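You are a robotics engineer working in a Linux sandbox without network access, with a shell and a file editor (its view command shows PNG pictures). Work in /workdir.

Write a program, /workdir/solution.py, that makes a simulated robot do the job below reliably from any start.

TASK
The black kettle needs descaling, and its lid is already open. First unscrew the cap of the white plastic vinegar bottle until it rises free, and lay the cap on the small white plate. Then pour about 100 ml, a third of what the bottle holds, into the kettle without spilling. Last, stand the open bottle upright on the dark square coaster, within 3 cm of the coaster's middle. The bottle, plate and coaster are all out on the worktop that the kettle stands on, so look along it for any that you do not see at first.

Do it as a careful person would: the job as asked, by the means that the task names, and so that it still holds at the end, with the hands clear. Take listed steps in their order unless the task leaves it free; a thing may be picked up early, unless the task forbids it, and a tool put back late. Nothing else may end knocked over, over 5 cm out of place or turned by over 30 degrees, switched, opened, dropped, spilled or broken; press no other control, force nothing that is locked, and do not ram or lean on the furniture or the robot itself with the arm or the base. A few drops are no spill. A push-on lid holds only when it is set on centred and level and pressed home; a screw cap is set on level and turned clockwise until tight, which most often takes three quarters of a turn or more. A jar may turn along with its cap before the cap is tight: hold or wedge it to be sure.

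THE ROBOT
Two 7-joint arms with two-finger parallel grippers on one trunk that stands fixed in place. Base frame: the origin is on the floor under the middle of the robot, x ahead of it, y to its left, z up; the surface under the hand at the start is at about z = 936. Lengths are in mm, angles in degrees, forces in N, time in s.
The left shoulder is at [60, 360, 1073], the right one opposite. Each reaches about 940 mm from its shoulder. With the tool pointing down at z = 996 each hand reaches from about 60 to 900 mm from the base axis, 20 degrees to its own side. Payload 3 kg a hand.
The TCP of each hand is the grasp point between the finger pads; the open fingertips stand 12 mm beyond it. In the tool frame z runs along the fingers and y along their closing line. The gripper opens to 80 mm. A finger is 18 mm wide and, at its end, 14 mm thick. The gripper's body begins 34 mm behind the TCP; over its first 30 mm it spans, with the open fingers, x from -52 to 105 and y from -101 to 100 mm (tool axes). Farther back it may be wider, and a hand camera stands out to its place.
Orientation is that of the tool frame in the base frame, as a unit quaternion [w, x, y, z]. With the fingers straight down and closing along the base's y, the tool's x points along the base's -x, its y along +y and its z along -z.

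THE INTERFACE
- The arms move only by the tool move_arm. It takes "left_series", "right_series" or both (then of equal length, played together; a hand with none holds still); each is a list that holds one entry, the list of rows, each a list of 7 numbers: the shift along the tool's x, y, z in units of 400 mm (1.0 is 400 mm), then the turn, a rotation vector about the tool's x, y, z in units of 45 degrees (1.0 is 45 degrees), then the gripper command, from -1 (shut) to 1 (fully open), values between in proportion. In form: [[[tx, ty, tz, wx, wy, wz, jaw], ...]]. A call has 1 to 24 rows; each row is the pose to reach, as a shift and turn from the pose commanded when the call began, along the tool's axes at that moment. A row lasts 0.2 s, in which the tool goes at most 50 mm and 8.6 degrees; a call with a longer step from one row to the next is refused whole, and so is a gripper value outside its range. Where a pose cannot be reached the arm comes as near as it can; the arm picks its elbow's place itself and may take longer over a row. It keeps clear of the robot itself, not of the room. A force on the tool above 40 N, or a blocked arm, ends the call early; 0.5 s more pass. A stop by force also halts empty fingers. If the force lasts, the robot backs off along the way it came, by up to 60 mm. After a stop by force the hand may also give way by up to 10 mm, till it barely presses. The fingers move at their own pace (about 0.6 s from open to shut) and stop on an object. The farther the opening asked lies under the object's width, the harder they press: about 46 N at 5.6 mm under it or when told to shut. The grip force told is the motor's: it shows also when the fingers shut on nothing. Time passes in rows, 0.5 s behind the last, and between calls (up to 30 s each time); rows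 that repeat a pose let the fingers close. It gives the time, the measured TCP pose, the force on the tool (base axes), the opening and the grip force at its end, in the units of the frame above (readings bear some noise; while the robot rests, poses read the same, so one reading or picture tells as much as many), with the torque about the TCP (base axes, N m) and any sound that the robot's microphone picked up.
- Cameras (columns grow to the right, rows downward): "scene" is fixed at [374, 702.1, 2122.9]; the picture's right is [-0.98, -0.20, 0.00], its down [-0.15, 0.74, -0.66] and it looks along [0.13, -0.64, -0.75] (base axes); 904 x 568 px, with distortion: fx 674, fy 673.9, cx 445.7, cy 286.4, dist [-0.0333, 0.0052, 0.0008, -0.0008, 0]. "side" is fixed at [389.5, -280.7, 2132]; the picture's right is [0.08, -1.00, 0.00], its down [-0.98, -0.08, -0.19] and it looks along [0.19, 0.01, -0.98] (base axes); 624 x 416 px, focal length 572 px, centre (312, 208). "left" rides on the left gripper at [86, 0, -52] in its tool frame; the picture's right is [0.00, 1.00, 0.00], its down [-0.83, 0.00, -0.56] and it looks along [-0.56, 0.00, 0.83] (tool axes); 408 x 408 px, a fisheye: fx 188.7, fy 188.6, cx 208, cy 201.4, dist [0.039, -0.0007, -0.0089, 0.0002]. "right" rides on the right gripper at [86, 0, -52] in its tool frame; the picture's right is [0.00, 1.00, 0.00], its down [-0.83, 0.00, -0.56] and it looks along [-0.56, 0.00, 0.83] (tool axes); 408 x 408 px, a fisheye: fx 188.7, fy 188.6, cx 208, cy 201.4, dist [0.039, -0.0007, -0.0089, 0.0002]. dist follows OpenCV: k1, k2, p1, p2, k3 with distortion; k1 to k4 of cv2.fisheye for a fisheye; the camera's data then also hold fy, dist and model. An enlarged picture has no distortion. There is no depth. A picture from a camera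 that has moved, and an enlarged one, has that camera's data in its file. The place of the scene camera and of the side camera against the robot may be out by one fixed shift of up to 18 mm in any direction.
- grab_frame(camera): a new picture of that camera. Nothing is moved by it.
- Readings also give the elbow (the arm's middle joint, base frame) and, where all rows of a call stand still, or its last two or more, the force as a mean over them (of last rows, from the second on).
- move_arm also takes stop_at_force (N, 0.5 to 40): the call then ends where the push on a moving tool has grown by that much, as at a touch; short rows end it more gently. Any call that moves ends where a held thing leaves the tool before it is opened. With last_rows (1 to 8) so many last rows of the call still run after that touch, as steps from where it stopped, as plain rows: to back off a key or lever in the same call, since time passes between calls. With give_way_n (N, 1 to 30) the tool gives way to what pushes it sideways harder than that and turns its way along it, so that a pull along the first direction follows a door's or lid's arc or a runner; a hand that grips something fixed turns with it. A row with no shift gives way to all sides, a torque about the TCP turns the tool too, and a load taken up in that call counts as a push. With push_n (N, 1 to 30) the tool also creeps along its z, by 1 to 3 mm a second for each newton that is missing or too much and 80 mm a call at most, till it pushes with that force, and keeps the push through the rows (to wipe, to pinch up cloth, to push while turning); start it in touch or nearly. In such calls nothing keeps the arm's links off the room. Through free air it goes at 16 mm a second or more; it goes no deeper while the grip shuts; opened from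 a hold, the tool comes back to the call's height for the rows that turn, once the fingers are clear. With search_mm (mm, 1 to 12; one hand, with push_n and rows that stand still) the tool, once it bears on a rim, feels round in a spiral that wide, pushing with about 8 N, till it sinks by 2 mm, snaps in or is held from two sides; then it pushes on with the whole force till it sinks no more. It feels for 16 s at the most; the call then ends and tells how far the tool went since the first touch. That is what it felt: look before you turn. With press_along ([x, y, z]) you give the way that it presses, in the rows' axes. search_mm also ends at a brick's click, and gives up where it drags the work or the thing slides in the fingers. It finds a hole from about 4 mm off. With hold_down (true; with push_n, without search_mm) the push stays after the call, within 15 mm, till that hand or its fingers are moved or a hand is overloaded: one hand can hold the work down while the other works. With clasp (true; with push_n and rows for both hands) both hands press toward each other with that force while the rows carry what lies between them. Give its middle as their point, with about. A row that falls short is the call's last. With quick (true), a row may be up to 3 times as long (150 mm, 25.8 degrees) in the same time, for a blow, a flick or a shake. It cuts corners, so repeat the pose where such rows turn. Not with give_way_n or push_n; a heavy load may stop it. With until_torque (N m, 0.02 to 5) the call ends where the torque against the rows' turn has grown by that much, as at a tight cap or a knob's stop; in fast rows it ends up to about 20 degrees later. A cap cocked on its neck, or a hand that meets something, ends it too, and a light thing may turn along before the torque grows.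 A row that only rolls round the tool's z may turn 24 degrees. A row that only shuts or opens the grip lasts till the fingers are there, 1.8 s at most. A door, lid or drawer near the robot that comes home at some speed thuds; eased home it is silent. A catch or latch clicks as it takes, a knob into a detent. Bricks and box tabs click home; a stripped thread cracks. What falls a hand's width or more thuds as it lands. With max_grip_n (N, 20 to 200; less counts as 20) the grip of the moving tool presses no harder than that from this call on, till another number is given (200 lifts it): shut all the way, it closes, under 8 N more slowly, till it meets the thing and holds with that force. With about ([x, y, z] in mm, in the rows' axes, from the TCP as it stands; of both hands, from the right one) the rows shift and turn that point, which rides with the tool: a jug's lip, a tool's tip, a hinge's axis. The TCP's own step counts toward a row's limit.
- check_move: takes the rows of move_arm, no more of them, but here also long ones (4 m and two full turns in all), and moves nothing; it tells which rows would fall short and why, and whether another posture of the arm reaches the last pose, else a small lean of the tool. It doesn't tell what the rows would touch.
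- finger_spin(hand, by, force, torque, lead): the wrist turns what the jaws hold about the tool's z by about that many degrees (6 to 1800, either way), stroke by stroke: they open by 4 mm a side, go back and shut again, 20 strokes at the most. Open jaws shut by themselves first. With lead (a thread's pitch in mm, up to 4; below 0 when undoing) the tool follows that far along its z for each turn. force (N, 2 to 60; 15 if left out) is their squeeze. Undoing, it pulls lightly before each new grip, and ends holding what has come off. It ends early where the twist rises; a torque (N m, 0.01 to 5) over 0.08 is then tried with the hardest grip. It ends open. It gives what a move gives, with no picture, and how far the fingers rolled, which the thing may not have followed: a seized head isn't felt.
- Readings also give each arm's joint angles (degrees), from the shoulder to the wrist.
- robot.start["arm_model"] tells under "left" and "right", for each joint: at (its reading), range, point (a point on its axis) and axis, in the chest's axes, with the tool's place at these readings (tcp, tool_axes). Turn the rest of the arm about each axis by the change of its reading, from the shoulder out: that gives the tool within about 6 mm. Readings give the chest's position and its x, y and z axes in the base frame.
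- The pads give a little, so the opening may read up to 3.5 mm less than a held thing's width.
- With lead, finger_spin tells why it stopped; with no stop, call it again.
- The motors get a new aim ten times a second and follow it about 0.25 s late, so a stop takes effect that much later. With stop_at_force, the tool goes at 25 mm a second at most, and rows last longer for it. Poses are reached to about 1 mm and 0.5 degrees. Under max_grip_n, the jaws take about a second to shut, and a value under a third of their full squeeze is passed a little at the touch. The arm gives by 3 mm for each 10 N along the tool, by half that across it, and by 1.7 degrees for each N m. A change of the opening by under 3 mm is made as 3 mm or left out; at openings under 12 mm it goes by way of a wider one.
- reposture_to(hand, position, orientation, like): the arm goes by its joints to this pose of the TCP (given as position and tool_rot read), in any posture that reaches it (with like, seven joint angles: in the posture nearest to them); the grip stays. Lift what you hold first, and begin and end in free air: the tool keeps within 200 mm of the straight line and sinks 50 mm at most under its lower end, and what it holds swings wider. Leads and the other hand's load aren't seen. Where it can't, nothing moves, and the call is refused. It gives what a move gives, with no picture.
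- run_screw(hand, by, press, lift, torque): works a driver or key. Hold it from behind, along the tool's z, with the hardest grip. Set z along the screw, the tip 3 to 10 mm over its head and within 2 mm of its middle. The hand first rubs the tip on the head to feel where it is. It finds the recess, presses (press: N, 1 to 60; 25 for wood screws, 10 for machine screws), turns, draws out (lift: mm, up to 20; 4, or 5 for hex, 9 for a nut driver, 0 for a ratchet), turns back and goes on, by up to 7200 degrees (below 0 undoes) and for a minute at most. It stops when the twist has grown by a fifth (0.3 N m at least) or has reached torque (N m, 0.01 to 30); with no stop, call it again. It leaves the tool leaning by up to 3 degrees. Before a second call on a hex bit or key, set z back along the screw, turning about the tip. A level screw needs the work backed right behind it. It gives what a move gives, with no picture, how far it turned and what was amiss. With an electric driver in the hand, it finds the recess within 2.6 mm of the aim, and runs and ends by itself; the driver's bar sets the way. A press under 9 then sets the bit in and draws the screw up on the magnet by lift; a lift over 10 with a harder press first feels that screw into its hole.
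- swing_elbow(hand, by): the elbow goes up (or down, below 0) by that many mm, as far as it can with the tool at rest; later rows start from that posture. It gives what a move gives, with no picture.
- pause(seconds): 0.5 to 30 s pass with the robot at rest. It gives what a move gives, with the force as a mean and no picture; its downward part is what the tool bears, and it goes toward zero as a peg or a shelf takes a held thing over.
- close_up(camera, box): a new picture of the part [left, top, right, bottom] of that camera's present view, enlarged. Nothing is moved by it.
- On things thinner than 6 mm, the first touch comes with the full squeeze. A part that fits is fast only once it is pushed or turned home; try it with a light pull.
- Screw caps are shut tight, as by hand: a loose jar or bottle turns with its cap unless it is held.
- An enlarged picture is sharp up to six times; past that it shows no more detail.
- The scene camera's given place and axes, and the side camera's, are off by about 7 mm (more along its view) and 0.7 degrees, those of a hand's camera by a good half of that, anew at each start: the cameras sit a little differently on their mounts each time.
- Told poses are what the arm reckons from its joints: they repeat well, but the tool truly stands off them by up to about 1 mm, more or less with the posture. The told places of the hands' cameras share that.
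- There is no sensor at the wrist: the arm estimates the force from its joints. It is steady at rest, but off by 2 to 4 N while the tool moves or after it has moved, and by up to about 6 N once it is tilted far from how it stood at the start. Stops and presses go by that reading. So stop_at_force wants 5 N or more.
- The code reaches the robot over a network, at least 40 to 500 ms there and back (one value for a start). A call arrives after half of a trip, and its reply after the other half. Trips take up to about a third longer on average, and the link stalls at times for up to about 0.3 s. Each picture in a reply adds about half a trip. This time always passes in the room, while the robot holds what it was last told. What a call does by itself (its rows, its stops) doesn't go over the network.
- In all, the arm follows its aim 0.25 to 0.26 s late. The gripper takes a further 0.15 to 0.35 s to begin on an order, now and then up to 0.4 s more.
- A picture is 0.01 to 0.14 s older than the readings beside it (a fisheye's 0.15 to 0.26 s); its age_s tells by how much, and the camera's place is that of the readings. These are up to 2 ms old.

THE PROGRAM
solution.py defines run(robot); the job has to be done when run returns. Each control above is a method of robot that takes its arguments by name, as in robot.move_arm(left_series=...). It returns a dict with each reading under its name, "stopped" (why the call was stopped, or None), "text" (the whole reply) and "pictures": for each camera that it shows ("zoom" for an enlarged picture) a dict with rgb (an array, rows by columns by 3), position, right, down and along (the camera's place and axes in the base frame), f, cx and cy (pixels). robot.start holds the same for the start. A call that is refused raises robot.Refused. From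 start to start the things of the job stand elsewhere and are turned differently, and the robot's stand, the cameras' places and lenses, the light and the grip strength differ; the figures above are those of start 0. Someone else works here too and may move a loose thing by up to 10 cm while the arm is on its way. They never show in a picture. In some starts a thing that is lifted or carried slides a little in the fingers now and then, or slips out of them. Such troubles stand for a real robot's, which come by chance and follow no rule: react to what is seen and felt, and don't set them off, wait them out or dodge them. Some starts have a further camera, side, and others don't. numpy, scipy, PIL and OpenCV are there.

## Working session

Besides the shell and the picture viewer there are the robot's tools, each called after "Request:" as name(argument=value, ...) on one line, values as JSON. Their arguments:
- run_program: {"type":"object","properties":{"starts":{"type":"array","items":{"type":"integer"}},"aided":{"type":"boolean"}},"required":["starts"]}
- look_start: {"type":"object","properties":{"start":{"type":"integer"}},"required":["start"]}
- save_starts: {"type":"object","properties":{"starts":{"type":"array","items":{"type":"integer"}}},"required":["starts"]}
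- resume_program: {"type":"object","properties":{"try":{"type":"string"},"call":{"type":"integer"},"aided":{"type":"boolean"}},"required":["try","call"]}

Start 0 reads:
clock: 0.0
left_position: [407.3, 51.9, 1357.0]
left_tool_rot: [0.0, 0.0, 1.0, 0.0]
left_ft_force: [0.0, 0.0, 0.0]
left_wrist_torque: [0.0, 0.0, 0.0]
left_gripper_width: 80.0
left_gripper_force: 0.1
left_joint angles: [31.9, -11.3, 8.1, 88.4, 1.6, 102.7, 40.2]
left_elbow: [69.0, 340.0, 1399.0]
right_position: [529.4, -443.2, 1378.8]
right_tool_rot: [0.001, 0.0, 1.0, 0.0]
right_ft_force: [0.0, 0.0, 0.0]
right_wrist_torque: [0.0, 0.0, 0.0]
right_gripper_width: 80.0
right_gripper_force: 0.1
right_joint angles: [-8.4, -6.9, -1.5, 80.2, -0.2, 106.6, -9.9]
right_elbow: [103.0, -368.9, 1396.9]
chest position: [0.1, 0.0, 1073.1]
chest axes: [[1.0, 0.0, 0.0], [0.0, 1.0, 0.0], [0.0, 0.0, 1.0]]
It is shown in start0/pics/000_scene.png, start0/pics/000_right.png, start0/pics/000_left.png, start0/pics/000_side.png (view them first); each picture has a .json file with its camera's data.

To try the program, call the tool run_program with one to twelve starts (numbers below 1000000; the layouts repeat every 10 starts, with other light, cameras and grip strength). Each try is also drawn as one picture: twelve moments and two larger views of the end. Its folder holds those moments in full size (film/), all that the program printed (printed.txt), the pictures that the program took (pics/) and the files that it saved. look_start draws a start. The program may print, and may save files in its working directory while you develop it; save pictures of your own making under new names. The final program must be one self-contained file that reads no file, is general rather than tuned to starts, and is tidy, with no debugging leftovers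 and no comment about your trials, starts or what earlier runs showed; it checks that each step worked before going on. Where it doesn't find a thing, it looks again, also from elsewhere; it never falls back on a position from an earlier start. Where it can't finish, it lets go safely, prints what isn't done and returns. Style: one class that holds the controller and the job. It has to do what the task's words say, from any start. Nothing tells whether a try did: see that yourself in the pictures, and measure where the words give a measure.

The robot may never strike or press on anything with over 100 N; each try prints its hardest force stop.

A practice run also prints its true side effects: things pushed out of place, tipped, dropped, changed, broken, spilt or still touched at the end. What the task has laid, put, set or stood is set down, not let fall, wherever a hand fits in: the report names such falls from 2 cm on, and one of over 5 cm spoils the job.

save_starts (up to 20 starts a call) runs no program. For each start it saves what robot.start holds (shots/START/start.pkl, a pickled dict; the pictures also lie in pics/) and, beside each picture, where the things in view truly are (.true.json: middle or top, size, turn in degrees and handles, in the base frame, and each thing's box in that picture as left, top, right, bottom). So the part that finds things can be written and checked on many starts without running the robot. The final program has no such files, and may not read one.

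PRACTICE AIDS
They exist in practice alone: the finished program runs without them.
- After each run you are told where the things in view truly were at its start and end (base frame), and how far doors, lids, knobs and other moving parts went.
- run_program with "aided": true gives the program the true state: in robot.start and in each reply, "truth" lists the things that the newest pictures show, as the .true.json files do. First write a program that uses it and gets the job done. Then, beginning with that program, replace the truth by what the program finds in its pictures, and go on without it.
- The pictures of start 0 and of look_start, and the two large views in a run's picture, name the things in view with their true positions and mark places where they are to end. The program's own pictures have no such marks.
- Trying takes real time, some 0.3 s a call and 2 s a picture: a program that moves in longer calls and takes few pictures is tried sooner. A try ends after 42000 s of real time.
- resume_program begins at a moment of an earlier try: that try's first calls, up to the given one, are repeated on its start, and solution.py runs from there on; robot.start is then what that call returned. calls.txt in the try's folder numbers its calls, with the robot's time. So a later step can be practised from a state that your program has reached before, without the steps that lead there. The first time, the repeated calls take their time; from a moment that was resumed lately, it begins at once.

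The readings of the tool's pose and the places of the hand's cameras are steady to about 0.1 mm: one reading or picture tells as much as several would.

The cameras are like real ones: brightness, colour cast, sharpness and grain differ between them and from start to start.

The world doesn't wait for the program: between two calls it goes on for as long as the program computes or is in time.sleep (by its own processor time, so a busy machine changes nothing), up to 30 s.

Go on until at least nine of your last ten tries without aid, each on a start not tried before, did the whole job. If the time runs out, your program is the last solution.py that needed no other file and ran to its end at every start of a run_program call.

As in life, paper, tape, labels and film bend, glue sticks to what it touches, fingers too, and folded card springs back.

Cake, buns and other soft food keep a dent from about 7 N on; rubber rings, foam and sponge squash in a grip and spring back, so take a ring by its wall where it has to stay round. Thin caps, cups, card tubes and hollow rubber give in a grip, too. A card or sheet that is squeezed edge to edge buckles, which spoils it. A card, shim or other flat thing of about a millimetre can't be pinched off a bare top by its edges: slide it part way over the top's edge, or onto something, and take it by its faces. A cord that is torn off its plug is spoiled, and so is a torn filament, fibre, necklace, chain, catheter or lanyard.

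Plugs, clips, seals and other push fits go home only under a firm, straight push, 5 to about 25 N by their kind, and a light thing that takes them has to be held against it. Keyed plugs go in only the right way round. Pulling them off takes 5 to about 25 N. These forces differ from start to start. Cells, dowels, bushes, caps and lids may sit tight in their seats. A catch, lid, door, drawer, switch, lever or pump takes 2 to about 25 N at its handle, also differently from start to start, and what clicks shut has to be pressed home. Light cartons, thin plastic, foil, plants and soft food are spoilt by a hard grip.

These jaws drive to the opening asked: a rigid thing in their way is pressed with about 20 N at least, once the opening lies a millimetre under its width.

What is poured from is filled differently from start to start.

```bash
cd /workdir; ls -laR . | head -50; nproc; free -g; python3 -c "import cv2, numpy, scipy; print(cv2.__version__, numpy.__version__, scipy.__version__)"; pip list 2>/dev/null | head -80
```

```text
.:
total 16
drwxr-xr-x  4 agent agent 4096 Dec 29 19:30 .
drwxr-xr-x 22 root  root  4096 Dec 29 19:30 ..
drwxr-xr-x  2 agent agent 4096 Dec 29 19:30 pics
drwxr-xr-x  3 agent agent 4096 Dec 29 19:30 start0

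./pics:
total 8
drwxr-xr-x 2 agent agent 4096 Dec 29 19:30 .
drwxr-xr-x 4 agent agent 4096 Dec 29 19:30 ..

./start0:
total 12
drwxr-xr-x 3 agent agent 4096 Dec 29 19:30 .
drwxr-xr-x 4 agent agent 4096 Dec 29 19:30 ..
drwxr-xr-x 2 agent agent 4096 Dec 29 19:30 pics

./start0/pics:
total 1592
drwxr-xr-x 2 agent agent   4096 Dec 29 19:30 .
drwxr-xr-x 3 agent agent   4096 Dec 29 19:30 ..
-rw-r--r-- 1 agent agent    268 Jan  1  1970 000_left.json
-rw-r--r-- 1 agent agent 239510 Jan  1  1970 000_left.png
-rw-r--r-- 1 agent agent    272 Jan  1  1970 000_right.json
-rw-r--r-- 1 agent agent 214398 Jan  1  1970 000_right.png
-rw-r--r-- 1 agent agent    274 Jan  1  1970 000_scene.json
-rw-r--r-- 1 agent agent 726075 Jan  1  1970 000_scene.png
-rw-r--r-- 1 agent agent    196 Jan  1  1970 000_side.json
-rw-r--r-- 1 agent agent 415762 Jan  1  1970 000_side.png
2
               total        used        free      shared  buff/cache   available
Mem:               3           0           3           0           0           3
Swap:              0           0           0
4.12.0 2.3.5 1.16.1
```

View /workdir/start0/pics/000_scene.png

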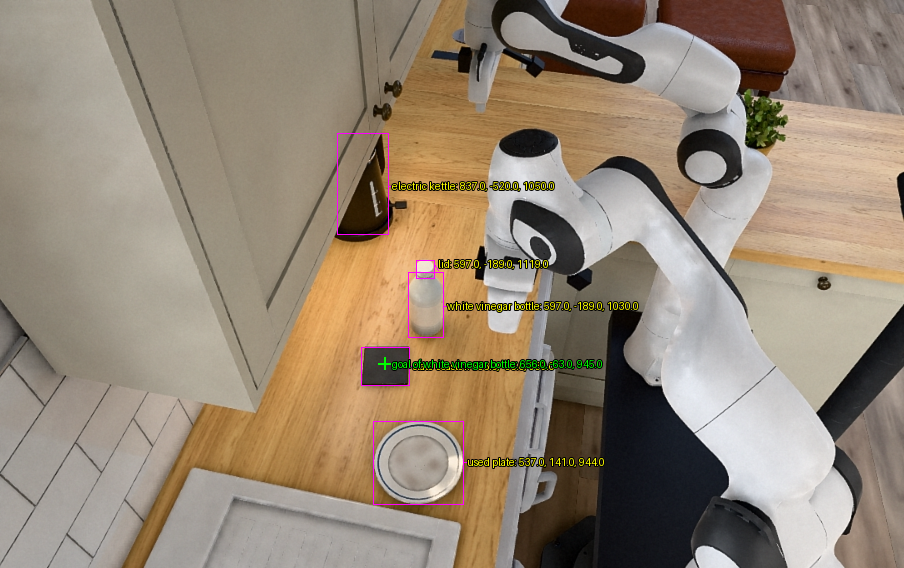

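View /workdir/start0/pics/000_side.png

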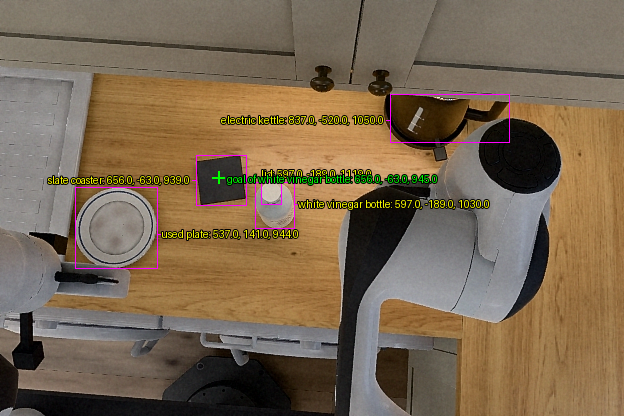

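View /workdir/start0/pics/000_left.png

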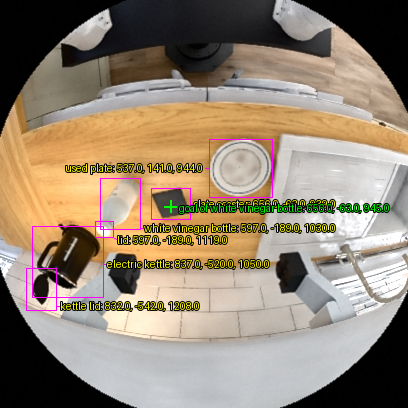

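View /workdir/start0/pics/000_right.png

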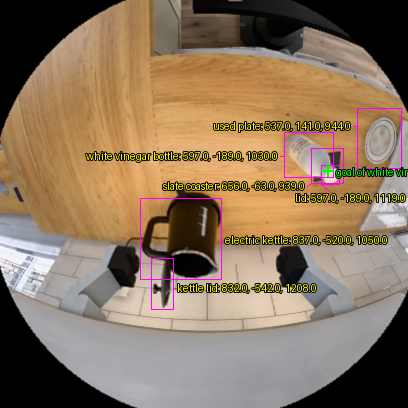

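Request:
save_starts(starts=[0,1,2,3,4,5,6,7,8,9,10,11,12,13,14,15,16,17,18,19])

```text
shots/0: start.pkl, pics/000_scene.true.json, pics/000_right.true.json, pics/000_left.true.json, pics/000_side.true.json
shots/1: start.pkl, pics/000_scene.true.json, pics/000_right.true.json, pics/000_left.true.json, pics/000_side.true.json
shots/2: start.pkl, pics/000_scene.true.json, pics/000_right.true.json, pics/000_left.true.json, pics/000_side.true.json
shots/3: start.pkl, pics/000_scene.true.json, pics/000_right.true.json, pics/000_left.true.json, pics/000_side.true.json
shots/4: start.pkl, pics/000_scene.true.json, pics/000_right.true.json, pics/000_left.true.json, pics/000_side.true.json
shots/5: start.pkl, pics/000_scene.true.json, pics/000_right.true.json, pics/000_left.true.json, pics/000_side.true.json
shots/6: start.pkl, pics/000_scene.true.json, pics/000_right.true.json, pics/000_left.true.json, pics/000_side.true.json
shots/7: start.pkl, pics/000_scene.true.json, pics/000_right.true.json, pics/000_left.true.json, pics/000_side.true.json
shots/8: start.pkl, pics/000_scene.true.json, pics/000_right.true.json, pics/000_left.true.json, pics/000_side.true.json
shots/9: start.pkl, pics/000_scene.true.json, pics/000_right.true.json, pics/000_left.true.json, pics/000_side.true.json
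shots/10: start.pkl, pics/000_scene.true.json, pics/000_right.true.json, pics/000_left.true.json, pics/000_side.true.json
shots/11: start.pkl, pics/000_scene.true.json, pics/000_right.true.json, pics/000_left.true.json, pics/000_side.true.json
shots/12: start.pkl, pics/000_scene.true.json, pics/000_right.true.json, pics/000_left.true.json, pics/000_side.true.json
shots/13: start.pkl, pics/000_scene.true.json, pics/000_right.true.json, pics/000_left.true.json, pics/000_side.true.json
shots/14: start.pkl, pics/000_scene.true.json, pics/000_right.true.json, pics/000_left.true.json, pics/000_side.true.json
shots/15: start.pkl, pics/000_scene.true.json, pics/000_right.true.json, pics/000_left.true.json, pics/000_side.true.json
shots/16: start.pkl, pics/000_scene.true.json, pics/000_right.true.json, pics/000_left.true.json, pics/000_side.true.json
shots/17: start.pkl, pics/000_scene.true.json, pics/000_right.true.json, pics/000_left.true.json, pics/000_side.true.json
shots/18: start.pkl, pics/000_scene.true.json, pics/000_right.true.json, pics/000_left.true.json, pics/000_side.true.json
shots/19: start.pkl, pics/000_scene.true.json, pics/000_right.true.json, pics/000_left.true.json, pics/000_side.true.json
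```

```bash
cd /workdir; cat start0/pics/*.json
```

```text
{"position": [321.8, 51.9, 1408.7], "right": [-0.0021, 1.0, -0.001], "down": [0.8274, 0.0023, 0.5617], "along": [0.5617, 0.0003, -0.8274], "f": 188.7, "cx": 208.0, "cy": 201.4, "fy": 188.6, "dist": [0.039, -0.0007, -0.0089, 0.0002], "model": "fisheye", "age_s": 0.166}{"position": [442.4, -444.4, 1430.4], "right": [-0.0009, 1.0, -0.0016], "down": [0.8267, 0.0016, 0.5626], "along": [0.5626, -0.0009, -0.8267], "f": 188.7, "cx": 208.0, "cy": 201.4, "fy": 188.6, "dist": [0.039, -0.0007, -0.0089, 0.0002], "model": "fisheye", "age_s": 0.199}{"position": [374.0, 702.1, 2122.9], "right": [-0.9798, -0.2001, 0.0], "down": [-0.1506, 0.7377, -0.6581], "along": [0.1317, -0.6448, -0.753], "f": 674.0, "cx": 445.7, "cy": 286.4, "fy": 673.9, "dist": [-0.0333, 0.0052, 0.0008, -0.0008, 0], "model": "radial", "age_s": 0.08}{"position": [389.5, -280.7, 2132.0], "right": [0.0778, -0.997, 0.0], "down": [-0.9795, -0.0764, -0.1863], "along": [0.1857, 0.0145, -0.9825], "f": 571.5, "cx": 312.0, "cy": 208.0, "age_s": 0.086}
```

```bash
cd /workdir; ls shots/0 shots/0/pics; cat shots/0/pics/000_scene.true.json; echo; cat shots/0/pics/000_right.true.json; echo; python3 -c "
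import pickle
d=pickle.load(open('shots/0/start.pkl','rb'))
for k,v in d.items():
    if k=='pictures':
        for c,p in v.items(): print(c,{a:(b.shape if a=='rgb' else b) for a,b in p.items()})
    else: print(k,':',v)
"
```

```text
shots/0:
pics
start.pkl

shots/0/pics:
000_left.json
000_left.png
000_left.true.json
000_right.json
000_right.png
000_right.true.json
000_scene.json
000_scene.png
000_scene.true.json
000_side.json
000_side.png
000_side.true.json
{"time_s": 0.0, "things": [{"name": "white vinegar bottle", "centre": [597.0, -189.0, 1030.0], "size": [72.0, 72.0, 188.0], "yaw": -43.0, "tilt": 0, "foot_top_z": [936.0, 1124.0], "box": [408, 272, 443, 337]}, {"name": "used plate", "centre": [537.0, 141.0, 944.0], "size": [170.0, 162.0, 17.0], "yaw": -120.0, "tilt": 0, "foot_top_z": [936.0, 953.0], "box": [373, 421, 463, 504]}, {"name": "electric kettle", "centre": [837.0, -520.0, 1050.0], "size": [219.0, 156.0, 196.0], "yaw": -105.0, "tilt": 0, "foot_top_z": [952.0, 1148.0], "handles": [[813.0, -611.0, 1065.0]], "box": [337, 133, 388, 234]}, {"name": "slate coaster", "centre": [656.0, -63.0, 939.0], "size": [96.0, 96.0, 6.0], "yaw": -77.0, "tilt": 0, "foot_top_z": [936.0, 942.0], "box": [361, 347, 409, 385]}, {"name": "kettle lid", "centre": [832.0, -542.0, 1208.0], "handles": [[826.0, -562.0, 1228.0]], "moves": "turns", "axis": [0.97, -0.26, 0.0], "pivot": [829.0, -549.0, 1151.0], "now": 82.0, "shut_open": [0.0, 82.0]}, {"name": "lid", "centre": [597.0, -189.0, 1119.0], "size": [36.0, 36.0, 16.0], "yaw": -43.0, "tilt": 0, "foot_top_z": [1111.0, 1127.0], "box": [416, 260, 434, 278]}]}
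{"time_s": 0.0, "things": [{"name": "white vinegar bottle", "centre": [597.0, -189.0, 1030.0], "size": [72.0, 72.0, 188.0], "yaw": -43.0, "tilt": 0, "foot_top_z": [936.0, 1124.0], "box": [284, 132, 333, 177]}, {"name": "used plate", "centre": [537.0, 141.0, 944.0], "size": [170.0, 162.0, 17.0], "yaw": -120.0, "tilt": 0, "foot_top_z": [936.0, 953.0], "box": [357, 108, 401, 168]}, {"name": "electric kettle", "centre": [837.0, -520.0, 1050.0], "size": [219.0, 156.0, 196.0], "yaw": -105.0, "tilt": 0, "foot_top_z": [952.0, 1148.0], "handles": [[813.0, -611.0, 1065.0]], "box": [140, 198, 221, 279]}, {"name": "slate coaster", "centre": [656.0, -63.0, 939.0], "size": [96.0, 96.0, 6.0], "yaw": -77.0, "tilt": 0, "foot_top_z": [936.0, 942.0], "box": [311, 148, 343, 183]}, {"name": "kettle lid", "centre": [832.0, -542.0, 1208.0], "handles": [[826.0, -562.0, 1228.0]], "moves": "turns", "axis": [0.97, -0.26, 0.0], "pivot": [829.0, -549.0, 1151.0], "now": 82.0, "shut_open": [0.0, 82.0], "box": [151, 258, 173, 309]}, {"name": "lid", "centre": [597.0, -189.0, 1119.0], "size": [36.0, 36.0, 16.0], "yaw": -43.0, "tilt": 0, "foot_top_z": [1111.0, 1127.0], "box": [321, 165, 339, 184]}]}
stopped : None
text : clock: 0.0
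left_position: [407.3, 51.9, 1357.0]
left_tool_rot: [0.0, 0.0, 1.0, 0.0]
left_ft_force: [0.0, 0.0, 0.0]
left_wrist_torque: [0.0, 0.0, 0.0]
left_gripper_width: 80.0
left_gripper_force: 0.1
left_joint angles: [31.9, -11.3, 8.1, 88.4, 1.6, 102.7, 40.2]
left_elbow: [69.0, 340.0, 1399.0]
right_position: [529.4, -443.2, 1378.8]
right_tool_rot: [0.001, 0.0, 1.0, 0.0]
right_ft_force: [0.0, 0.0, 0.0]
right_wrist_torque: [0.0, 0.0, 0.0]
right_gripper_width: 80.0
right_gripper_force: 0.1
right_joint angles: [-8.4, -6.9, -1.5, 80.2, -0.2, 106.6, -9.9]
right_elbow: [103.0, -368.9, 1396.9]
chest position: [0.1, 0.0, 1073.1]
chest axes: [[1.0, 0.0, 0.0], [0.0, 1.0, 0.0], [0.0, 0.0, 1.0]]
clock : 0.0
left_position : [407.3, 51.9, 1357.0]
left_tool_rot : [0.0, 0.0, 1.0, 0.0]
left_ft_force : [0.0, 0.0, 0.0]
left_wrist_torque : [0.0, 0.0, 0.0]
left_gripper_width : 80.0
left_gripper_force : 0.1
left_joint angles : [31.9, -11.3, 8.1, 88.4, 1.6, 102.7, 40.2]
left_elbow : [69.0, 340.0, 1399.0]
right_position : [529.4, -443.2, 1378.8]
right_tool_rot : [0.001, 0.0, 1.0, 0.0]
right_ft_force : [0.0, 0.0, 0.0]
right_wrist_torque : [0.0, 0.0, 0.0]
right_gripper_width : 80.0
right_gripper_force : 0.1
right_joint angles : [-8.4, -6.9, -1.5, 80.2, -0.2, 106.6, -9.9]
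right_elbow : [103.0, -368.9, 1396.9]
chest position : [0.1, 0.0, 1073.1]
chest axes : [[1.0, 0.0, 0.0], [0.0, 1.0, 0.0], [0.0, 0.0, 1.0]]
scene {'position': array([ 374. ,  702.1, 2122.9]), 'right': array([-0.9798, -0.2001,  0.    ]), 'down': array([-0.1506,  0.7377, -0.6581]), 'along': array([ 0.1317, -0.6448, -0.753 ]), 'f': 674.0, 'cx': 445.7, 'cy': 286.4, 'fy': 673.9, 'dist': array([-0.0333,  0.0052,  0.0008, -0.0008,  0.    ]), 'model': 'radial', 'age_s': 0.08, 'rgb': (568, 904, 3)}
right {'position': array([ 442.4, -444.4, 1430.4]), 'right': array([-9.0e-04,  1.0e+00, -1.6e-03]), 'down': array([0.8267, 0.0016, 0.5626]), 'along': array([ 0.5626, -0.0009, -0.8267]), 'f': 188.7, 'cx': 208.0, 'cy': 201.4, 'fy': 188.6, 'dist': array([ 0.039 , -0.0007, -0.0089,  0.0002]), 'model': 'fisheye', 'age_s': 0.199, 'rgb': (408, 408, 3)}
left {'position': array([ 321.8,   51.9, 1408.7]), 'right': array([-0.0021,  1.    , -0.001 ]), 'down': array([0.8274, 0.0023, 0.5617]), 'along': array([ 5.617e-01,  3.000e-04, -8.274e-01]), 'f': 188.7, 'cx': 208.0, 'cy': 201.4, 'fy': 188.6, 'dist': array([ 0.039 , -0.0007, -0.0089,  0.0002]), 'model': 'fisheye', 'age_s': 0.166, 'rgb': (408, 408, 3)}
side {'position': array([ 389.5, -280.7, 2132. ]), 'right': array([ 0.0778, -0.997 ,  0.    ]), 'down': array([-0.9795, -0.0764, -0.1863]), 'along': array([ 0.1857,  0.0145, -0.9825]), 'f': 571.5, 'cx': 312.0, 'cy': 208.0, 'age_s': 0.086, 'rgb': (416, 624, 3)}
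arm_model : {'left': {'at': [31.9, -11.27, 8.07, 88.41, 1.63, 102.74, 40.23], 'range': [[-164.0, 164.0], [-99.0, 99.0], [-164.0, 164.0], [6.0, 174.0], [-164.0, 164.0], [-33.0, 179.0], [-209.0, 119.0]], 'point': [[60.0, 360.0, 0.0], [60.0, 360.0, 0.0], [7.6, 392.6, 309.9], [69.5, 340.5, 325.9], [340.2, 108.8, 491.0], [340.2, 108.8, 491.0], [407.4, 52.0, 384.0]], 'axis': [[0.0, 0.0, -1.0], [0.5285, 0.8489, 0.0], [0.1659, -0.1033, -0.9807], [0.6402, 0.7677, 0.0274], [-0.7452, 0.6293, -0.2206], [0.6453, 0.764, -0.0003], [0.0001, 0.0003, 1.0]], 'slides': [False, False, False, False, False, False, False], 'tcp': [407.4, 51.9, 284.0], 'tool_axes': [[-1.0, -0.0008, 0.0001], [-0.0008, 1.0, -0.0003], [-0.0001, -0.0003, -1.0]]}, 'right': {'at': [-8.41, -6.86, -1.45, 80.2, -0.21, 106.6, -9.91], 'range': [[-164.0, 164.0], [-99.0, 99.0], [-164.0, 164.0], [6.0, 174.0], [-164.0, 164.0], [-33.0, 179.0], [-209.0, 119.0]], 'point': [[60.0, -360.0, 0.0], [60.0, -360.0, 0.0], [22.7, -354.5, 313.7], [103.4, -368.5, 323.6], [442.4, -428.0, 512.7], [442.4, -428.0, 512.7], [529.2, -443.2, 405.8]], 'axis': [[0.0, 0.0, 1.0], [0.1462, 0.9893, 0.0], [-0.1181, 0.0175, 0.9929], [0.1711, 0.9852, 0.003], [0.9438, -0.1648, 0.2866], [0.1722, 0.9851, -0.0005], [0.0009, -0.0007, -1.0]], 'slides': [False, False, False, False, False, False, False], 'tcp': [529.3, -443.3, 305.8], 'tool_axes': [[-1.0, 0.0, -0.0009], [0.0, 1.0, -0.0007], [0.0009, -0.0007, -1.0]]}}
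```

```bash
cd /workdir; python3 -c "
import pickle,json,glob
for s in range(20):
    d=pickle.load(open(f'shots/{s}/start.pkl','rb'))
    print('START',s,d['left_position'],d['right_position'],d['chest position'],list(d['pictures']), d['pictures']['scene']['position'])
    seen={}
    for f in glob.glob(f'shots/{s}/pics/*.true.json'):
        j=json.load(open(f))
        for t in (j if isinstance(j,list) else j.get('things',j)):
            seen.setdefault(t['name'],t)
    for n,t in sorted(seen.items()): print('   ',{k:v for k,v in t.items() if k!='box'})
"
```

```text
START 0 [407.3, 51.9, 1357.0] [529.4, -443.2, 1378.8] [0.1, 0.0, 1073.1] ['scene', 'right', 'left', 'side'] [ 374.   702.1 2122.9]
    {'name': 'electric kettle', 'centre': [837.0, -520.0, 1050.0], 'size': [219.0, 156.0, 196.0], 'yaw': -105.0, 'tilt': 0, 'foot_top_z': [952.0, 1148.0], 'handles': [[813.0, -611.0, 1065.0]]}
    {'name': 'kettle lid', 'centre': [832.0, -542.0, 1208.0], 'handles': [[826.0, -562.0, 1228.0]], 'moves': 'turns', 'axis': [0.97, -0.26, 0.0], 'pivot': [829.0, -549.0, 1151.0], 'now': 82.0, 'shut_open': [0.0, 82.0]}
    {'name': 'lid', 'centre': [597.0, -189.0, 1119.0], 'size': [36.0, 36.0, 16.0], 'yaw': -43.0, 'tilt': 0, 'foot_top_z': [1111.0, 1127.0]}
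    {'name': 'slate coaster', 'centre': [656.0, -63.0, 939.0], 'size': [96.0, 96.0, 6.0], 'yaw': -77.0, 'tilt': 0, 'foot_top_z': [936.0, 942.0]}
    {'name': 'used plate', 'centre': [537.0, 141.0, 944.0], 'size': [170.0, 162.0, 17.0], 'yaw': -120.0, 'tilt': 0, 'foot_top_z': [936.0, 953.0]}
    {'name': 'white vinegar bottle', 'centre': [597.0, -189.0, 1030.0], 'size': [72.0, 72.0, 188.0], 'yaw': -43.0, 'tilt': 0, 'foot_top_z': [936.0, 1124.0]}
START 1 [321.4, 96.5, 1469.6] [412.9, -254.8, 1440.7] [0.1, 0.1, 1072.9] ['scene', 'right', 'left', 'side'] [ 262.7  378.6 1884.3]
    {'name': 'electric kettle', 'centre': [887.0, -471.0, 1050.0], 'size': [219.0, 156.0, 196.0], 'yaw': -105.0, 'tilt': 0, 'foot_top_z': [952.0, 1148.0], 'handles': [[862.0, -561.0, 1065.0]]}
    {'name': 'slate coaster', 'centre': [711.0, 32.0, 939.0], 'size': [96.0, 96.0, 6.0], 'yaw': -127.0, 'tilt': 0, 'foot_top_z': [936.0, 942.0]}
    {'name': 'used plate', 'centre': [586.0, 207.0, 944.0], 'size': [170.0, 162.0, 17.0], 'yaw': 180.0, 'tilt': 0, 'foot_top_z': [936.0, 953.0]}
    {'name': 'white vinegar bottle', 'centre': [804.0, -113.0, 1030.0], 'size': [72.0, 72.0, 188.0], 'yaw': -36.0, 'tilt': 0, 'foot_top_z': [936.0, 1124.0]}
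START 2 [335.4, -17.2, 1357.0] [375.0, -308.0, 1465.5] [-0.0, 0.0, 1073.2] ['scene', 'right', 'left', 'side'] [  81.9 -789.4 1806.9]
    {'name': 'electric kettle', 'centre': [837.0, -520.0, 1050.0], 'size': [219.0, 156.0, 196.0], 'yaw': -105.0, 'tilt': 0, 'foot_top_z': [952.0, 1148.0], 'handles': [[813.0, -611.0, 1065.0]]}
    {'name': 'lid', 'centre': [468.0, -205.0, 1119.0], 'size': [36.0, 36.0, 16.0], 'yaw': -3.0, 'tilt': 0, 'foot_top_z': [1111.0, 1127.0]}
    {'name': 'slate coaster', 'centre': [523.0, -11.0, 939.0], 'size': [96.0, 96.0, 6.0], 'yaw': -138.0, 'tilt': 0, 'foot_top_z': [936.0, 942.0]}
    {'name': 'used plate', 'centre': [432.0, 157.0, 944.0], 'size': [170.0, 162.0, 17.0], 'yaw': -180.0, 'tilt': 0, 'foot_top_z': [936.0, 953.0]}
    {'name': 'white vinegar bottle', 'centre': [468.0, -205.0, 1030.0], 'size': [72.0, 72.0, 188.0], 'yaw': -3.0, 'tilt': 0, 'foot_top_z': [936.0, 1124.0]}
START 3 [336.1, -9.1, 1404.9] [346.5, -405.0, 1394.8] [0.0, 0.1, 1072.9] ['scene', 'right', 'left', 'side'] [-107.3 -721.2 1758.5]
    {'name': 'electric kettle', 'centre': [787.0, -570.0, 1050.0], 'size': [219.0, 156.0, 196.0], 'yaw': -105.0, 'tilt': 0, 'foot_top_z': [952.0, 1148.0], 'handles': [[763.0, -661.0, 1065.0]]}
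    {'name': 'lid', 'centre': [479.0, -286.0, 1119.0], 'size': [36.0, 36.0, 16.0], 'yaw': 24.0, 'tilt': 0, 'foot_top_z': [1111.0, 1127.0]}
    {'name': 'slate coaster', 'centre': [520.0, -119.0, 939.0], 'size': [96.0, 96.0, 6.0], 'yaw': 45.0, 'tilt': 0, 'foot_top_z': [936.0, 942.0]}
    {'name': 'used plate', 'centre': [422.0, 109.0, 944.0], 'size': [170.0, 162.0, 17.0], 'yaw': -72.0, 'tilt': 0, 'foot_top_z': [936.0, 953.0]}
    {'name': 'white vinegar bottle', 'centre': [479.0, -286.0, 1030.0], 'size': [72.0, 72.0, 188.0], 'yaw': 24.0, 'tilt': 0, 'foot_top_z': [936.0, 1124.0]}
START 4 [408.3, 46.8, 1356.2] [331.3, -242.5, 1469.6] [-0.0, -0.1, 1073.1] ['scene', 'right', 'left', 'side'] [ 183.   528.4 1688.9]
    {'name': 'electric kettle', 'centre': [887.0, -470.0, 1050.0], 'size': [219.0, 156.0, 196.0], 'yaw': -105.0, 'tilt': 0, 'foot_top_z': [952.0, 1148.0], 'handles': [[863.0, -561.0, 1065.0]]}
    {'name': 'lid', 'centre': [598.0, -104.0, 1119.0], 'size': [36.0, 36.0, 16.0], 'yaw': 147.0, 'tilt': 0, 'foot_top_z': [1111.0, 1127.0]}
    {'name': 'slate coaster', 'centre': [702.0, 19.0, 939.0], 'size': [96.0, 96.0, 6.0], 'yaw': 14.0, 'tilt': 0, 'foot_top_z': [936.0, 942.0]}
    {'name': 'used plate', 'centre': [522.0, 200.0, 944.0], 'size': [170.0, 162.0, 17.0], 'yaw': -14.0, 'tilt': 0, 'foot_top_z': [936.0, 953.0]}
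    {'name': 'white vinegar bottle', 'centre': [598.0, -104.0, 1030.0], 'size': [72.0, 72.0, 188.0], 'yaw': 147.0, 'tilt': 0, 'foot_top_z': [936.0, 1124.0]}
START 5 [320.1, 101.8, 1444.6] [424.6, -234.1, 1386.6] [-0.2, 0.0, 1072.9] ['scene', 'right', 'left', 'side'] [  260.9 -1009.3  2098.6]
    {'name': 'electric kettle', 'centre': [887.0, -470.0, 1050.0], 'size': [219.0, 156.0, 196.0], 'yaw': -105.0, 'tilt': 0, 'foot_top_z': [952.0, 1148.0], 'handles': [[863.0, -561.0, 1065.0]]}
    {'name': 'slate coaster', 'centre': [826.0, 100.0, 939.0], 'size': [96.0, 96.0, 6.0], 'yaw': -39.0, 'tilt': 0, 'foot_top_z': [936.0, 942.0]}
    {'name': 'used plate', 'centre': [613.0, 160.0, 944.0], 'size': [170.0, 162.0, 17.0], 'yaw': 11.0, 'tilt': 0, 'foot_top_z': [936.0, 953.0]}
    {'name': 'white vinegar bottle', 'centre': [807.0, -103.0, 1030.0], 'size': [72.0, 72.0, 188.0], 'yaw': 166.0, 'tilt': 0, 'foot_top_z': [936.0, 1124.0]}
START 6 [335.0, -25.9, 1357.1] [385.5, -409.2, 1455.6] [0.3, 0.0, 1073.0] ['scene', 'right', 'left', 'side'] [ 106.6 -936.8 1679.3]
    {'name': 'electric kettle', 'centre': [787.0, -571.0, 1050.0], 'size': [219.0, 156.0, 196.0], 'yaw': -105.0, 'tilt': 0, 'foot_top_z': [952.0, 1148.0], 'handles': [[762.0, -661.0, 1065.0]]}
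    {'name': 'lid', 'centre': [591.0, -279.0, 1119.0], 'size': [36.0, 36.0, 16.0], 'yaw': -79.0, 'tilt': 0, 'foot_top_z': [1111.0, 1127.0]}
    {'name': 'slate coaster', 'centre': [540.0, -130.0, 939.0], 'size': [96.0, 96.0, 6.0], 'yaw': 83.0, 'tilt': 0, 'foot_top_z': [936.0, 942.0]}
    {'name': 'used plate', 'centre': [489.0, 74.0, 944.0], 'size': [170.0, 162.0, 17.0], 'yaw': 71.0, 'tilt': 0, 'foot_top_z': [936.0, 953.0]}
    {'name': 'white vinegar bottle', 'centre': [591.0, -279.0, 1030.0], 'size': [72.0, 72.0, 188.0], 'yaw': -79.0, 'tilt': 0, 'foot_top_z': [936.0, 1124.0]}
START 7 [400.2, 90.2, 1407.9] [339.7, -230.9, 1470.5] [-0.0, 0.1, 1072.9] ['scene', 'right', 'left', 'side'] [  38.9 -703.5 1774.2]
    {'name': 'electric kettle', 'centre': [787.0, -470.0, 1050.0], 'size': [219.0, 156.0, 196.0], 'yaw': -105.0, 'tilt': 0, 'foot_top_z': [952.0, 1148.0], 'handles': [[763.0, -561.0, 1065.0]]}
    {'name': 'lid', 'centre': [666.0, -124.0, 1119.0], 'size': [36.0, 36.0, 16.0], 'yaw': -60.0, 'tilt': 0, 'foot_top_z': [1111.0, 1127.0]}
    {'name': 'slate coaster', 'centre': [615.0, 31.0, 939.0], 'size': [96.0, 96.0, 6.0], 'yaw': -100.0, 'tilt': 0, 'foot_top_z': [936.0, 942.0]}
    {'name': 'used plate', 'centre': [426.0, 154.0, 944.0], 'size': [170.0, 162.0, 17.0], 'yaw': -83.0, 'tilt': 0, 'foot_top_z': [936.0, 953.0]}
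    {'name': 'white vinegar bottle', 'centre': [666.0, -124.0, 1030.0], 'size': [72.0, 72.0, 188.0], 'yaw': -60.0, 'tilt': 0, 'foot_top_z': [936.0, 1124.0]}
START 8 [331.5, 52.6, 1439.9] [348.4, -337.4, 1462.7] [0.1, -0.0, 1072.9] ['scene', 'right', 'left', 'side'] [-164.8 -944.9 1878.2]
    {'name': 'electric kettle', 'centre': [887.0, -470.0, 1050.0], 'size': [219.0, 156.0, 196.0], 'yaw': -105.0, 'tilt': 0, 'foot_top_z': [952.0, 1148.0], 'handles': [[863.0, -561.0, 1065.0]]}
    {'name': 'slate coaster', 'centre': [648.0, -30.0, 939.0], 'size': [96.0, 96.0, 6.0], 'yaw': 53.0, 'tilt': 0, 'foot_top_z': [936.0, 942.0]}
    {'name': 'used plate', 'centre': [494.0, 188.0, 944.0], 'size': [170.0, 162.0, 17.0], 'yaw': -64.0, 'tilt': 0, 'foot_top_z': [936.0, 953.0]}
    {'name': 'white vinegar bottle', 'centre': [637.0, -186.0, 1030.0], 'size': [72.0, 72.0, 188.0], 'yaw': -51.0, 'tilt': 0, 'foot_top_z': [936.0, 1124.0]}
START 9 [473.5, 105.6, 1356.9] [390.0, -288.5, 1431.7] [0.0, -0.0, 1073.1] ['scene', 'right', 'left', 'side'] [ 167.5 -810.6 1692.2]
    {'name': 'electric kettle', 'centre': [837.0, -470.0, 1050.0], 'size': [219.0, 156.0, 196.0], 'yaw': -105.0, 'tilt': 0, 'foot_top_z': [952.0, 1148.0], 'handles': [[813.0, -561.0, 1065.0]]}
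    {'name': 'slate coaster', 'centre': [735.0, 35.0, 939.0], 'size': [96.0, 96.0, 6.0], 'yaw': -143.0, 'tilt': 0, 'foot_top_z': [936.0, 942.0]}
    {'name': 'used plate', 'centre': [534.0, 85.0, 944.0], 'size': [170.0, 162.0, 17.0], 'yaw': -66.0, 'tilt': 0, 'foot_top_z': [936.0, 953.0]}
    {'name': 'white vinegar bottle', 'centre': [720.0, -210.0, 1030.0], 'size': [72.0, 72.0, 188.0], 'yaw': -17.0, 'tilt': 0, 'foot_top_z': [936.0, 1124.0]}
START 10 [410.4, 3.3, 1356.7] [365.2, -318.7, 1473.8] [-0.0, 0.2, 1073.0] ['scene', 'right', 'left', 'side'] [  55.  -648.6 1811.1]
    {'name': 'electric kettle', 'centre': [837.0, -520.0, 1050.0], 'size': [219.0, 156.0, 196.0], 'yaw': -105.0, 'tilt': 0, 'foot_top_z': [952.0, 1148.0], 'handles': [[813.0, -611.0, 1065.0]]}
    {'name': 'lid', 'centre': [597.0, -189.0, 1119.0], 'size': [36.0, 36.0, 16.0], 'yaw': -43.0, 'tilt': 0, 'foot_top_z': [1111.0, 1127.0]}
    {'name': 'slate coaster', 'centre': [656.0, -63.0, 939.0], 'size': [96.0, 96.0, 6.0], 'yaw': -77.0, 'tilt': 0, 'foot_top_z': [936.0, 942.0]}
    {'name': 'used plate', 'centre': [537.0, 141.0, 944.0], 'size': [170.0, 162.0, 17.0], 'yaw': -120.0, 'tilt': 0, 'foot_top_z': [936.0, 953.0]}
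    {'name': 'white vinegar bottle', 'centre': [597.0, -189.0, 1030.0], 'size': [72.0, 72.0, 188.0], 'yaw': -43.0, 'tilt': 0, 'foot_top_z': [936.0, 1124.0]}
START 11 [407.6, 51.2, 1387.0] [418.1, -245.5, 1401.3] [-0.0, 0.1, 1073.0] ['scene', 'right', 'left', 'side'] [  68.7 -659.4 1698.8]
    {'name': 'electric kettle', 'centre': [887.0, -470.0, 1050.0], 'size': [219.0, 156.0, 196.0], 'yaw': -105.0, 'tilt': 0, 'foot_top_z': [952.0, 1148.0], 'handles': [[863.0, -561.0, 1065.0]]}
    {'name': 'slate coaster', 'centre': [711.0, 32.0, 939.0], 'size': [96.0, 96.0, 6.0], 'yaw': -127.0, 'tilt': 0, 'foot_top_z': [936.0, 942.0]}
    {'name': 'used plate', 'centre': [586.0, 207.0, 944.0], 'size': [170.0, 162.0, 17.0], 'yaw': -180.0, 'tilt': 0, 'foot_top_z': [936.0, 953.0]}
    {'name': 'white vinegar bottle', 'centre': [804.0, -113.0, 1030.0], 'size': [72.0, 72.0, 188.0], 'yaw': -36.0, 'tilt': 0, 'foot_top_z': [936.0, 1124.0]}
START 12 [410.5, -3.2, 1357.0] [345.9, -340.7, 1458.6] [-0.1, -0.0, 1072.9] ['scene', 'right', 'left', 'side'] [ 340.8 -837.3 1912.7]
    {'name': 'electric kettle', 'centre': [837.0, -520.0, 1050.0], 'size': [219.0, 156.0, 196.0], 'yaw': -105.0, 'tilt': 0, 'foot_top_z': [952.0, 1148.0], 'handles': [[813.0, -611.0, 1065.0]]}
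    {'name': 'lid', 'centre': [468.0, -205.0, 1119.0], 'size': [36.0, 36.0, 16.0], 'yaw': -3.0, 'tilt': 0, 'foot_top_z': [1111.0, 1127.0]}
    {'name': 'slate coaster', 'centre': [523.0, -11.0, 939.0], 'size': [96.0, 96.0, 6.0], 'yaw': -138.0, 'tilt': 0, 'foot_top_z': [936.0, 942.0]}
    {'name': 'used plate', 'centre': [432.0, 157.0, 944.0], 'size': [170.0, 162.0, 17.0], 'yaw': -180.0, 'tilt': 0, 'foot_top_z': [936.0, 953.0]}
    {'name': 'white vinegar bottle', 'centre': [468.0, -205.0, 1030.0], 'size': [72.0, 72.0, 188.0], 'yaw': -3.0, 'tilt': 0, 'foot_top_z': [936.0, 1124.0]}
START 13 [334.0, -37.1, 1357.2] [318.2, -366.0, 1467.9] [0.1, 0.0, 1073.0] ['scene', 'right', 'left', 'side'] [  68.  -892.4 1771.3]
    {'name': 'electric kettle', 'centre': [787.0, -571.0, 1050.0], 'size': [219.0, 156.0, 196.0], 'yaw': -105.0, 'tilt': 0, 'foot_top_z': [952.0, 1148.0], 'handles': [[762.0, -661.0, 1065.0]]}
    {'name': 'lid', 'centre': [479.0, -286.0, 1119.0], 'size': [36.0, 36.0, 16.0], 'yaw': 24.0, 'tilt': 0, 'foot_top_z': [1111.0, 1127.0]}
    {'name': 'slate coaster', 'centre': [520.0, -119.0, 939.0], 'size': [96.0, 96.0, 6.0], 'yaw': 45.0, 'tilt': 0, 'foot_top_z': [936.0, 942.0]}
    {'name': 'used plate', 'centre': [422.0, 109.0, 944.0], 'size': [170.0, 162.0, 17.0], 'yaw': -72.0, 'tilt': 0, 'foot_top_z': [936.0, 953.0]}
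    {'name': 'white vinegar bottle', 'centre': [479.0, -286.0, 1030.0], 'size': [72.0, 72.0, 188.0], 'yaw': 24.0, 'tilt': 0, 'foot_top_z': [936.0, 1124.0]}
START 14 [330.5, 60.9, 1453.3] [395.0, -281.1, 1379.4] [-0.0, -0.0, 1072.9] ['scene', 'right', 'left', 'side'] [ 537.7  450.2 1948.8]
    {'name': 'electric kettle', 'centre': [887.0, -470.0, 1050.0], 'size': [219.0, 156.0, 196.0], 'yaw': -105.0, 'tilt': 0, 'foot_top_z': [952.0, 1148.0], 'handles': [[863.0, -561.0, 1065.0]]}
    {'name': 'lid', 'centre': [598.0, -104.0, 1119.0], 'size': [36.0, 36.0, 16.0], 'yaw': 147.0, 'tilt': 0, 'foot_top_z': [1111.0, 1127.0]}
    {'name': 'slate coaster', 'centre': [702.0, 19.0, 939.0], 'size': [96.0, 96.0, 6.0], 'yaw': 14.0, 'tilt': 0, 'foot_top_z': [936.0, 942.0]}
    {'name': 'used plate', 'centre': [522.0, 200.0, 944.0], 'size': [170.0, 162.0, 17.0], 'yaw': -14.0, 'tilt': 0, 'foot_top_z': [936.0, 953.0]}
    {'name': 'white vinegar bottle', 'centre': [598.0, -104.0, 1030.0], 'size': [72.0, 72.0, 188.0], 'yaw': 147.0, 'tilt': 0, 'foot_top_z': [936.0, 1124.0]}
START 15 [327.3, 74.9, 1442.5] [396.2, -280.6, 1449.2] [-0.1, 0.0, 1072.9] ['scene', 'right', 'left', 'side'] [ 185.6 -804.3 1703.6]
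    {'name': 'electric kettle', 'centre': [887.0, -470.0, 1050.0], 'size': [219.0, 156.0, 196.0], 'yaw': -105.0, 'tilt': 0, 'foot_top_z': [952.0, 1148.0], 'handles': [[863.0, -561.0, 1065.0]]}
    {'name': 'slate coaster', 'centre': [826.0, 100.0, 939.0], 'size': [96.0, 96.0, 6.0], 'yaw': -39.0, 'tilt': 0, 'foot_top_z': [936.0, 942.0]}
    {'name': 'used plate', 'centre': [613.0, 160.0, 944.0], 'size': [170.0, 162.0, 17.0], 'yaw': 11.0, 'tilt': 0, 'foot_top_z': [936.0, 953.0]}
    {'name': 'white vinegar bottle', 'centre': [807.0, -103.0, 1030.0], 'size': [72.0, 72.0, 188.0], 'yaw': 166.0, 'tilt': 0, 'foot_top_z': [936.0, 1124.0]}
START 16 [333.9, -38.7, 1356.7] [369.4, -391.4, 1450.7] [0.1, -0.0, 1072.8] ['scene', 'right', 'left', 'side'] [ 338.  -862.6 1913.1]
    {'name': 'electric kettle', 'centre': [787.0, -570.0, 1050.0], 'size': [219.0, 156.0, 196.0], 'yaw': -105.0, 'tilt': 0, 'foot_top_z': [952.0, 1148.0], 'handles': [[763.0, -661.0, 1065.0]]}
    {'name': 'lid', 'centre': [591.0, -279.0, 1119.0], 'size': [36.0, 36.0, 16.0], 'yaw': -79.0, 'tilt': 0, 'foot_top_z': [1111.0, 1127.0]}
    {'name': 'slate coaster', 'centre': [540.0, -130.0, 939.0], 'size': [96.0, 96.0, 6.0], 'yaw': 83.0, 'tilt': 0, 'foot_top_z': [936.0, 942.0]}
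    {'name': 'used plate', 'centre': [489.0, 74.0, 944.0], 'size': [170.0, 162.0, 17.0], 'yaw': 71.0, 'tilt': 0, 'foot_top_z': [936.0, 953.0]}
    {'name': 'white vinegar bottle', 'centre': [591.0, -279.0, 1030.0], 'size': [72.0, 72.0, 188.0], 'yaw': -79.0, 'tilt': 0, 'foot_top_z': [936.0, 1124.0]}
START 17 [396.7, 106.0, 1414.6] [502.4, -439.4, 1382.9] [0.1, -0.0, 1072.9] ['scene', 'right', 'left', 'side'] [ 449.7  407.4 1957.1]
    {'name': 'electric kettle', 'centre': [787.0, -470.0, 1050.0], 'size': [219.0, 156.0, 196.0], 'yaw': -105.0, 'tilt': 0, 'foot_top_z': [952.0, 1148.0], 'handles': [[763.0, -561.0, 1065.0]]}
    {'name': 'kettle lid', 'centre': [782.0, -492.0, 1208.0], 'handles': [[776.0, -512.0, 1228.0]], 'moves': 'turns', 'axis': [0.97, -0.26, 0.0], 'pivot': [779.0, -499.0, 1151.0], 'now': 82.0, 'shut_open': [0.0, 82.0]}
    {'name': 'kettle switch', 'centre': [687.0, -469.0, 974.0], 'handles': [[683.0, -470.0, 978.0]], 'moves': 'turns', 'axis': [0.26, -0.97, 0.0], 'pivot': [725.0, -459.0, 974.0], 'now': 0.0, 'shut_open': [0.0, 14.0]}
    {'name': 'lid', 'centre': [666.0, -124.0, 1119.0], 'size': [36.0, 36.0, 16.0], 'yaw': -60.0, 'tilt': 0, 'foot_top_z': [1111.0, 1127.0]}
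    {'name': 'slate coaster', 'centre': [615.0, 31.0, 939.0], 'size': [96.0, 96.0, 6.0], 'yaw': -100.0, 'tilt': 0, 'foot_top_z': [936.0, 942.0]}
    {'name': 'used plate', 'centre': [426.0, 154.0, 944.0], 'size': [170.0, 162.0, 17.0], 'yaw': -83.0, 'tilt': 0, 'foot_top_z': [936.0, 953.0]}
    {'name': 'white vinegar bottle', 'centre': [666.0, -124.0, 1030.0], 'size': [72.0, 72.0, 188.0], 'yaw': -60.0, 'tilt': 0, 'foot_top_z': [936.0, 1124.0]}
START 18 [410.0, 21.4, 1356.8] [397.2, -278.7, 1420.6] [0.0, -0.1, 1072.8] ['scene', 'right', 'left', 'side'] [ 291.7  531.3 1814. ]
    {'name': 'electric kettle', 'centre': [887.0, -470.0, 1050.0], 'size': [219.0, 156.0, 196.0], 'yaw': -105.0, 'tilt': 0, 'foot_top_z': [952.0, 1148.0], 'handles': [[863.0, -561.0, 1065.0]]}
    {'name': 'lid', 'centre': [637.0, -186.0, 1119.0], 'size': [36.0, 36.0, 16.0], 'yaw': -51.0, 'tilt': 0, 'foot_top_z': [1111.0, 1127.0]}
    {'name': 'slate coaster', 'centre': [648.0, -30.0, 939.0], 'size': [96.0, 96.0, 6.0], 'yaw': 53.0, 'tilt': 0, 'foot_top_z': [936.0, 942.0]}
    {'name': 'used plate', 'centre': [494.0, 188.0, 944.0], 'size': [170.0, 162.0, 17.0], 'yaw': -64.0, 'tilt': 0, 'foot_top_z': [936.0, 953.0]}
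    {'name': 'white vinegar bottle', 'centre': [637.0, -186.0, 1030.0], 'size': [72.0, 72.0, 188.0], 'yaw': -51.0, 'tilt': 0, 'foot_top_z': [936.0, 1124.0]}
START 19 [409.8, 30.1, 1356.4] [512.2, -472.1, 1386.9] [-0.1, 0.0, 1072.9] ['scene', 'right', 'left', 'side'] [ 170.4 -804.  1703.8]
    {'name': 'electric kettle', 'centre': [837.0, -471.0, 1050.0], 'size': [219.0, 156.0, 196.0], 'yaw': -105.0, 'tilt': 0, 'foot_top_z': [952.0, 1148.0], 'handles': [[812.0, -561.0, 1065.0]]}
    {'name': 'kettle lid', 'centre': [832.0, -492.0, 1208.0], 'handles': [[826.0, -512.0, 1228.0]], 'moves': 'turns', 'axis': [0.97, -0.26, 0.0], 'pivot': [829.0, -500.0, 1151.0], 'now': 82.0, 'shut_open': [0.0, 82.0]}
    {'name': 'lid', 'centre': [720.0, -210.0, 1119.0], 'size': [36.0, 36.0, 16.0], 'yaw': -18.0, 'tilt': 0, 'foot_top_z': [1111.0, 1127.0]}
    {'name': 'slate coaster', 'centre': [735.0, 35.0, 939.0], 'size': [96.0, 96.0, 6.0], 'yaw': -143.0, 'tilt': 0, 'foot_top_z': [936.0, 942.0]}
    {'name': 'used plate', 'centre': [534.0, 85.0, 944.0], 'size': [170.0, 162.0, 17.0], 'yaw': -66.0, 'tilt': 0, 'foot_top_z': [936.0, 953.0]}
    {'name': 'white vinegar bottle', 'centre': [720.0, -210.0, 1030.0], 'size': [72.0, 72.0, 188.0], 'yaw': -18.0, 'tilt': 0, 'foot_top_z': [936.0, 1124.0]}
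```

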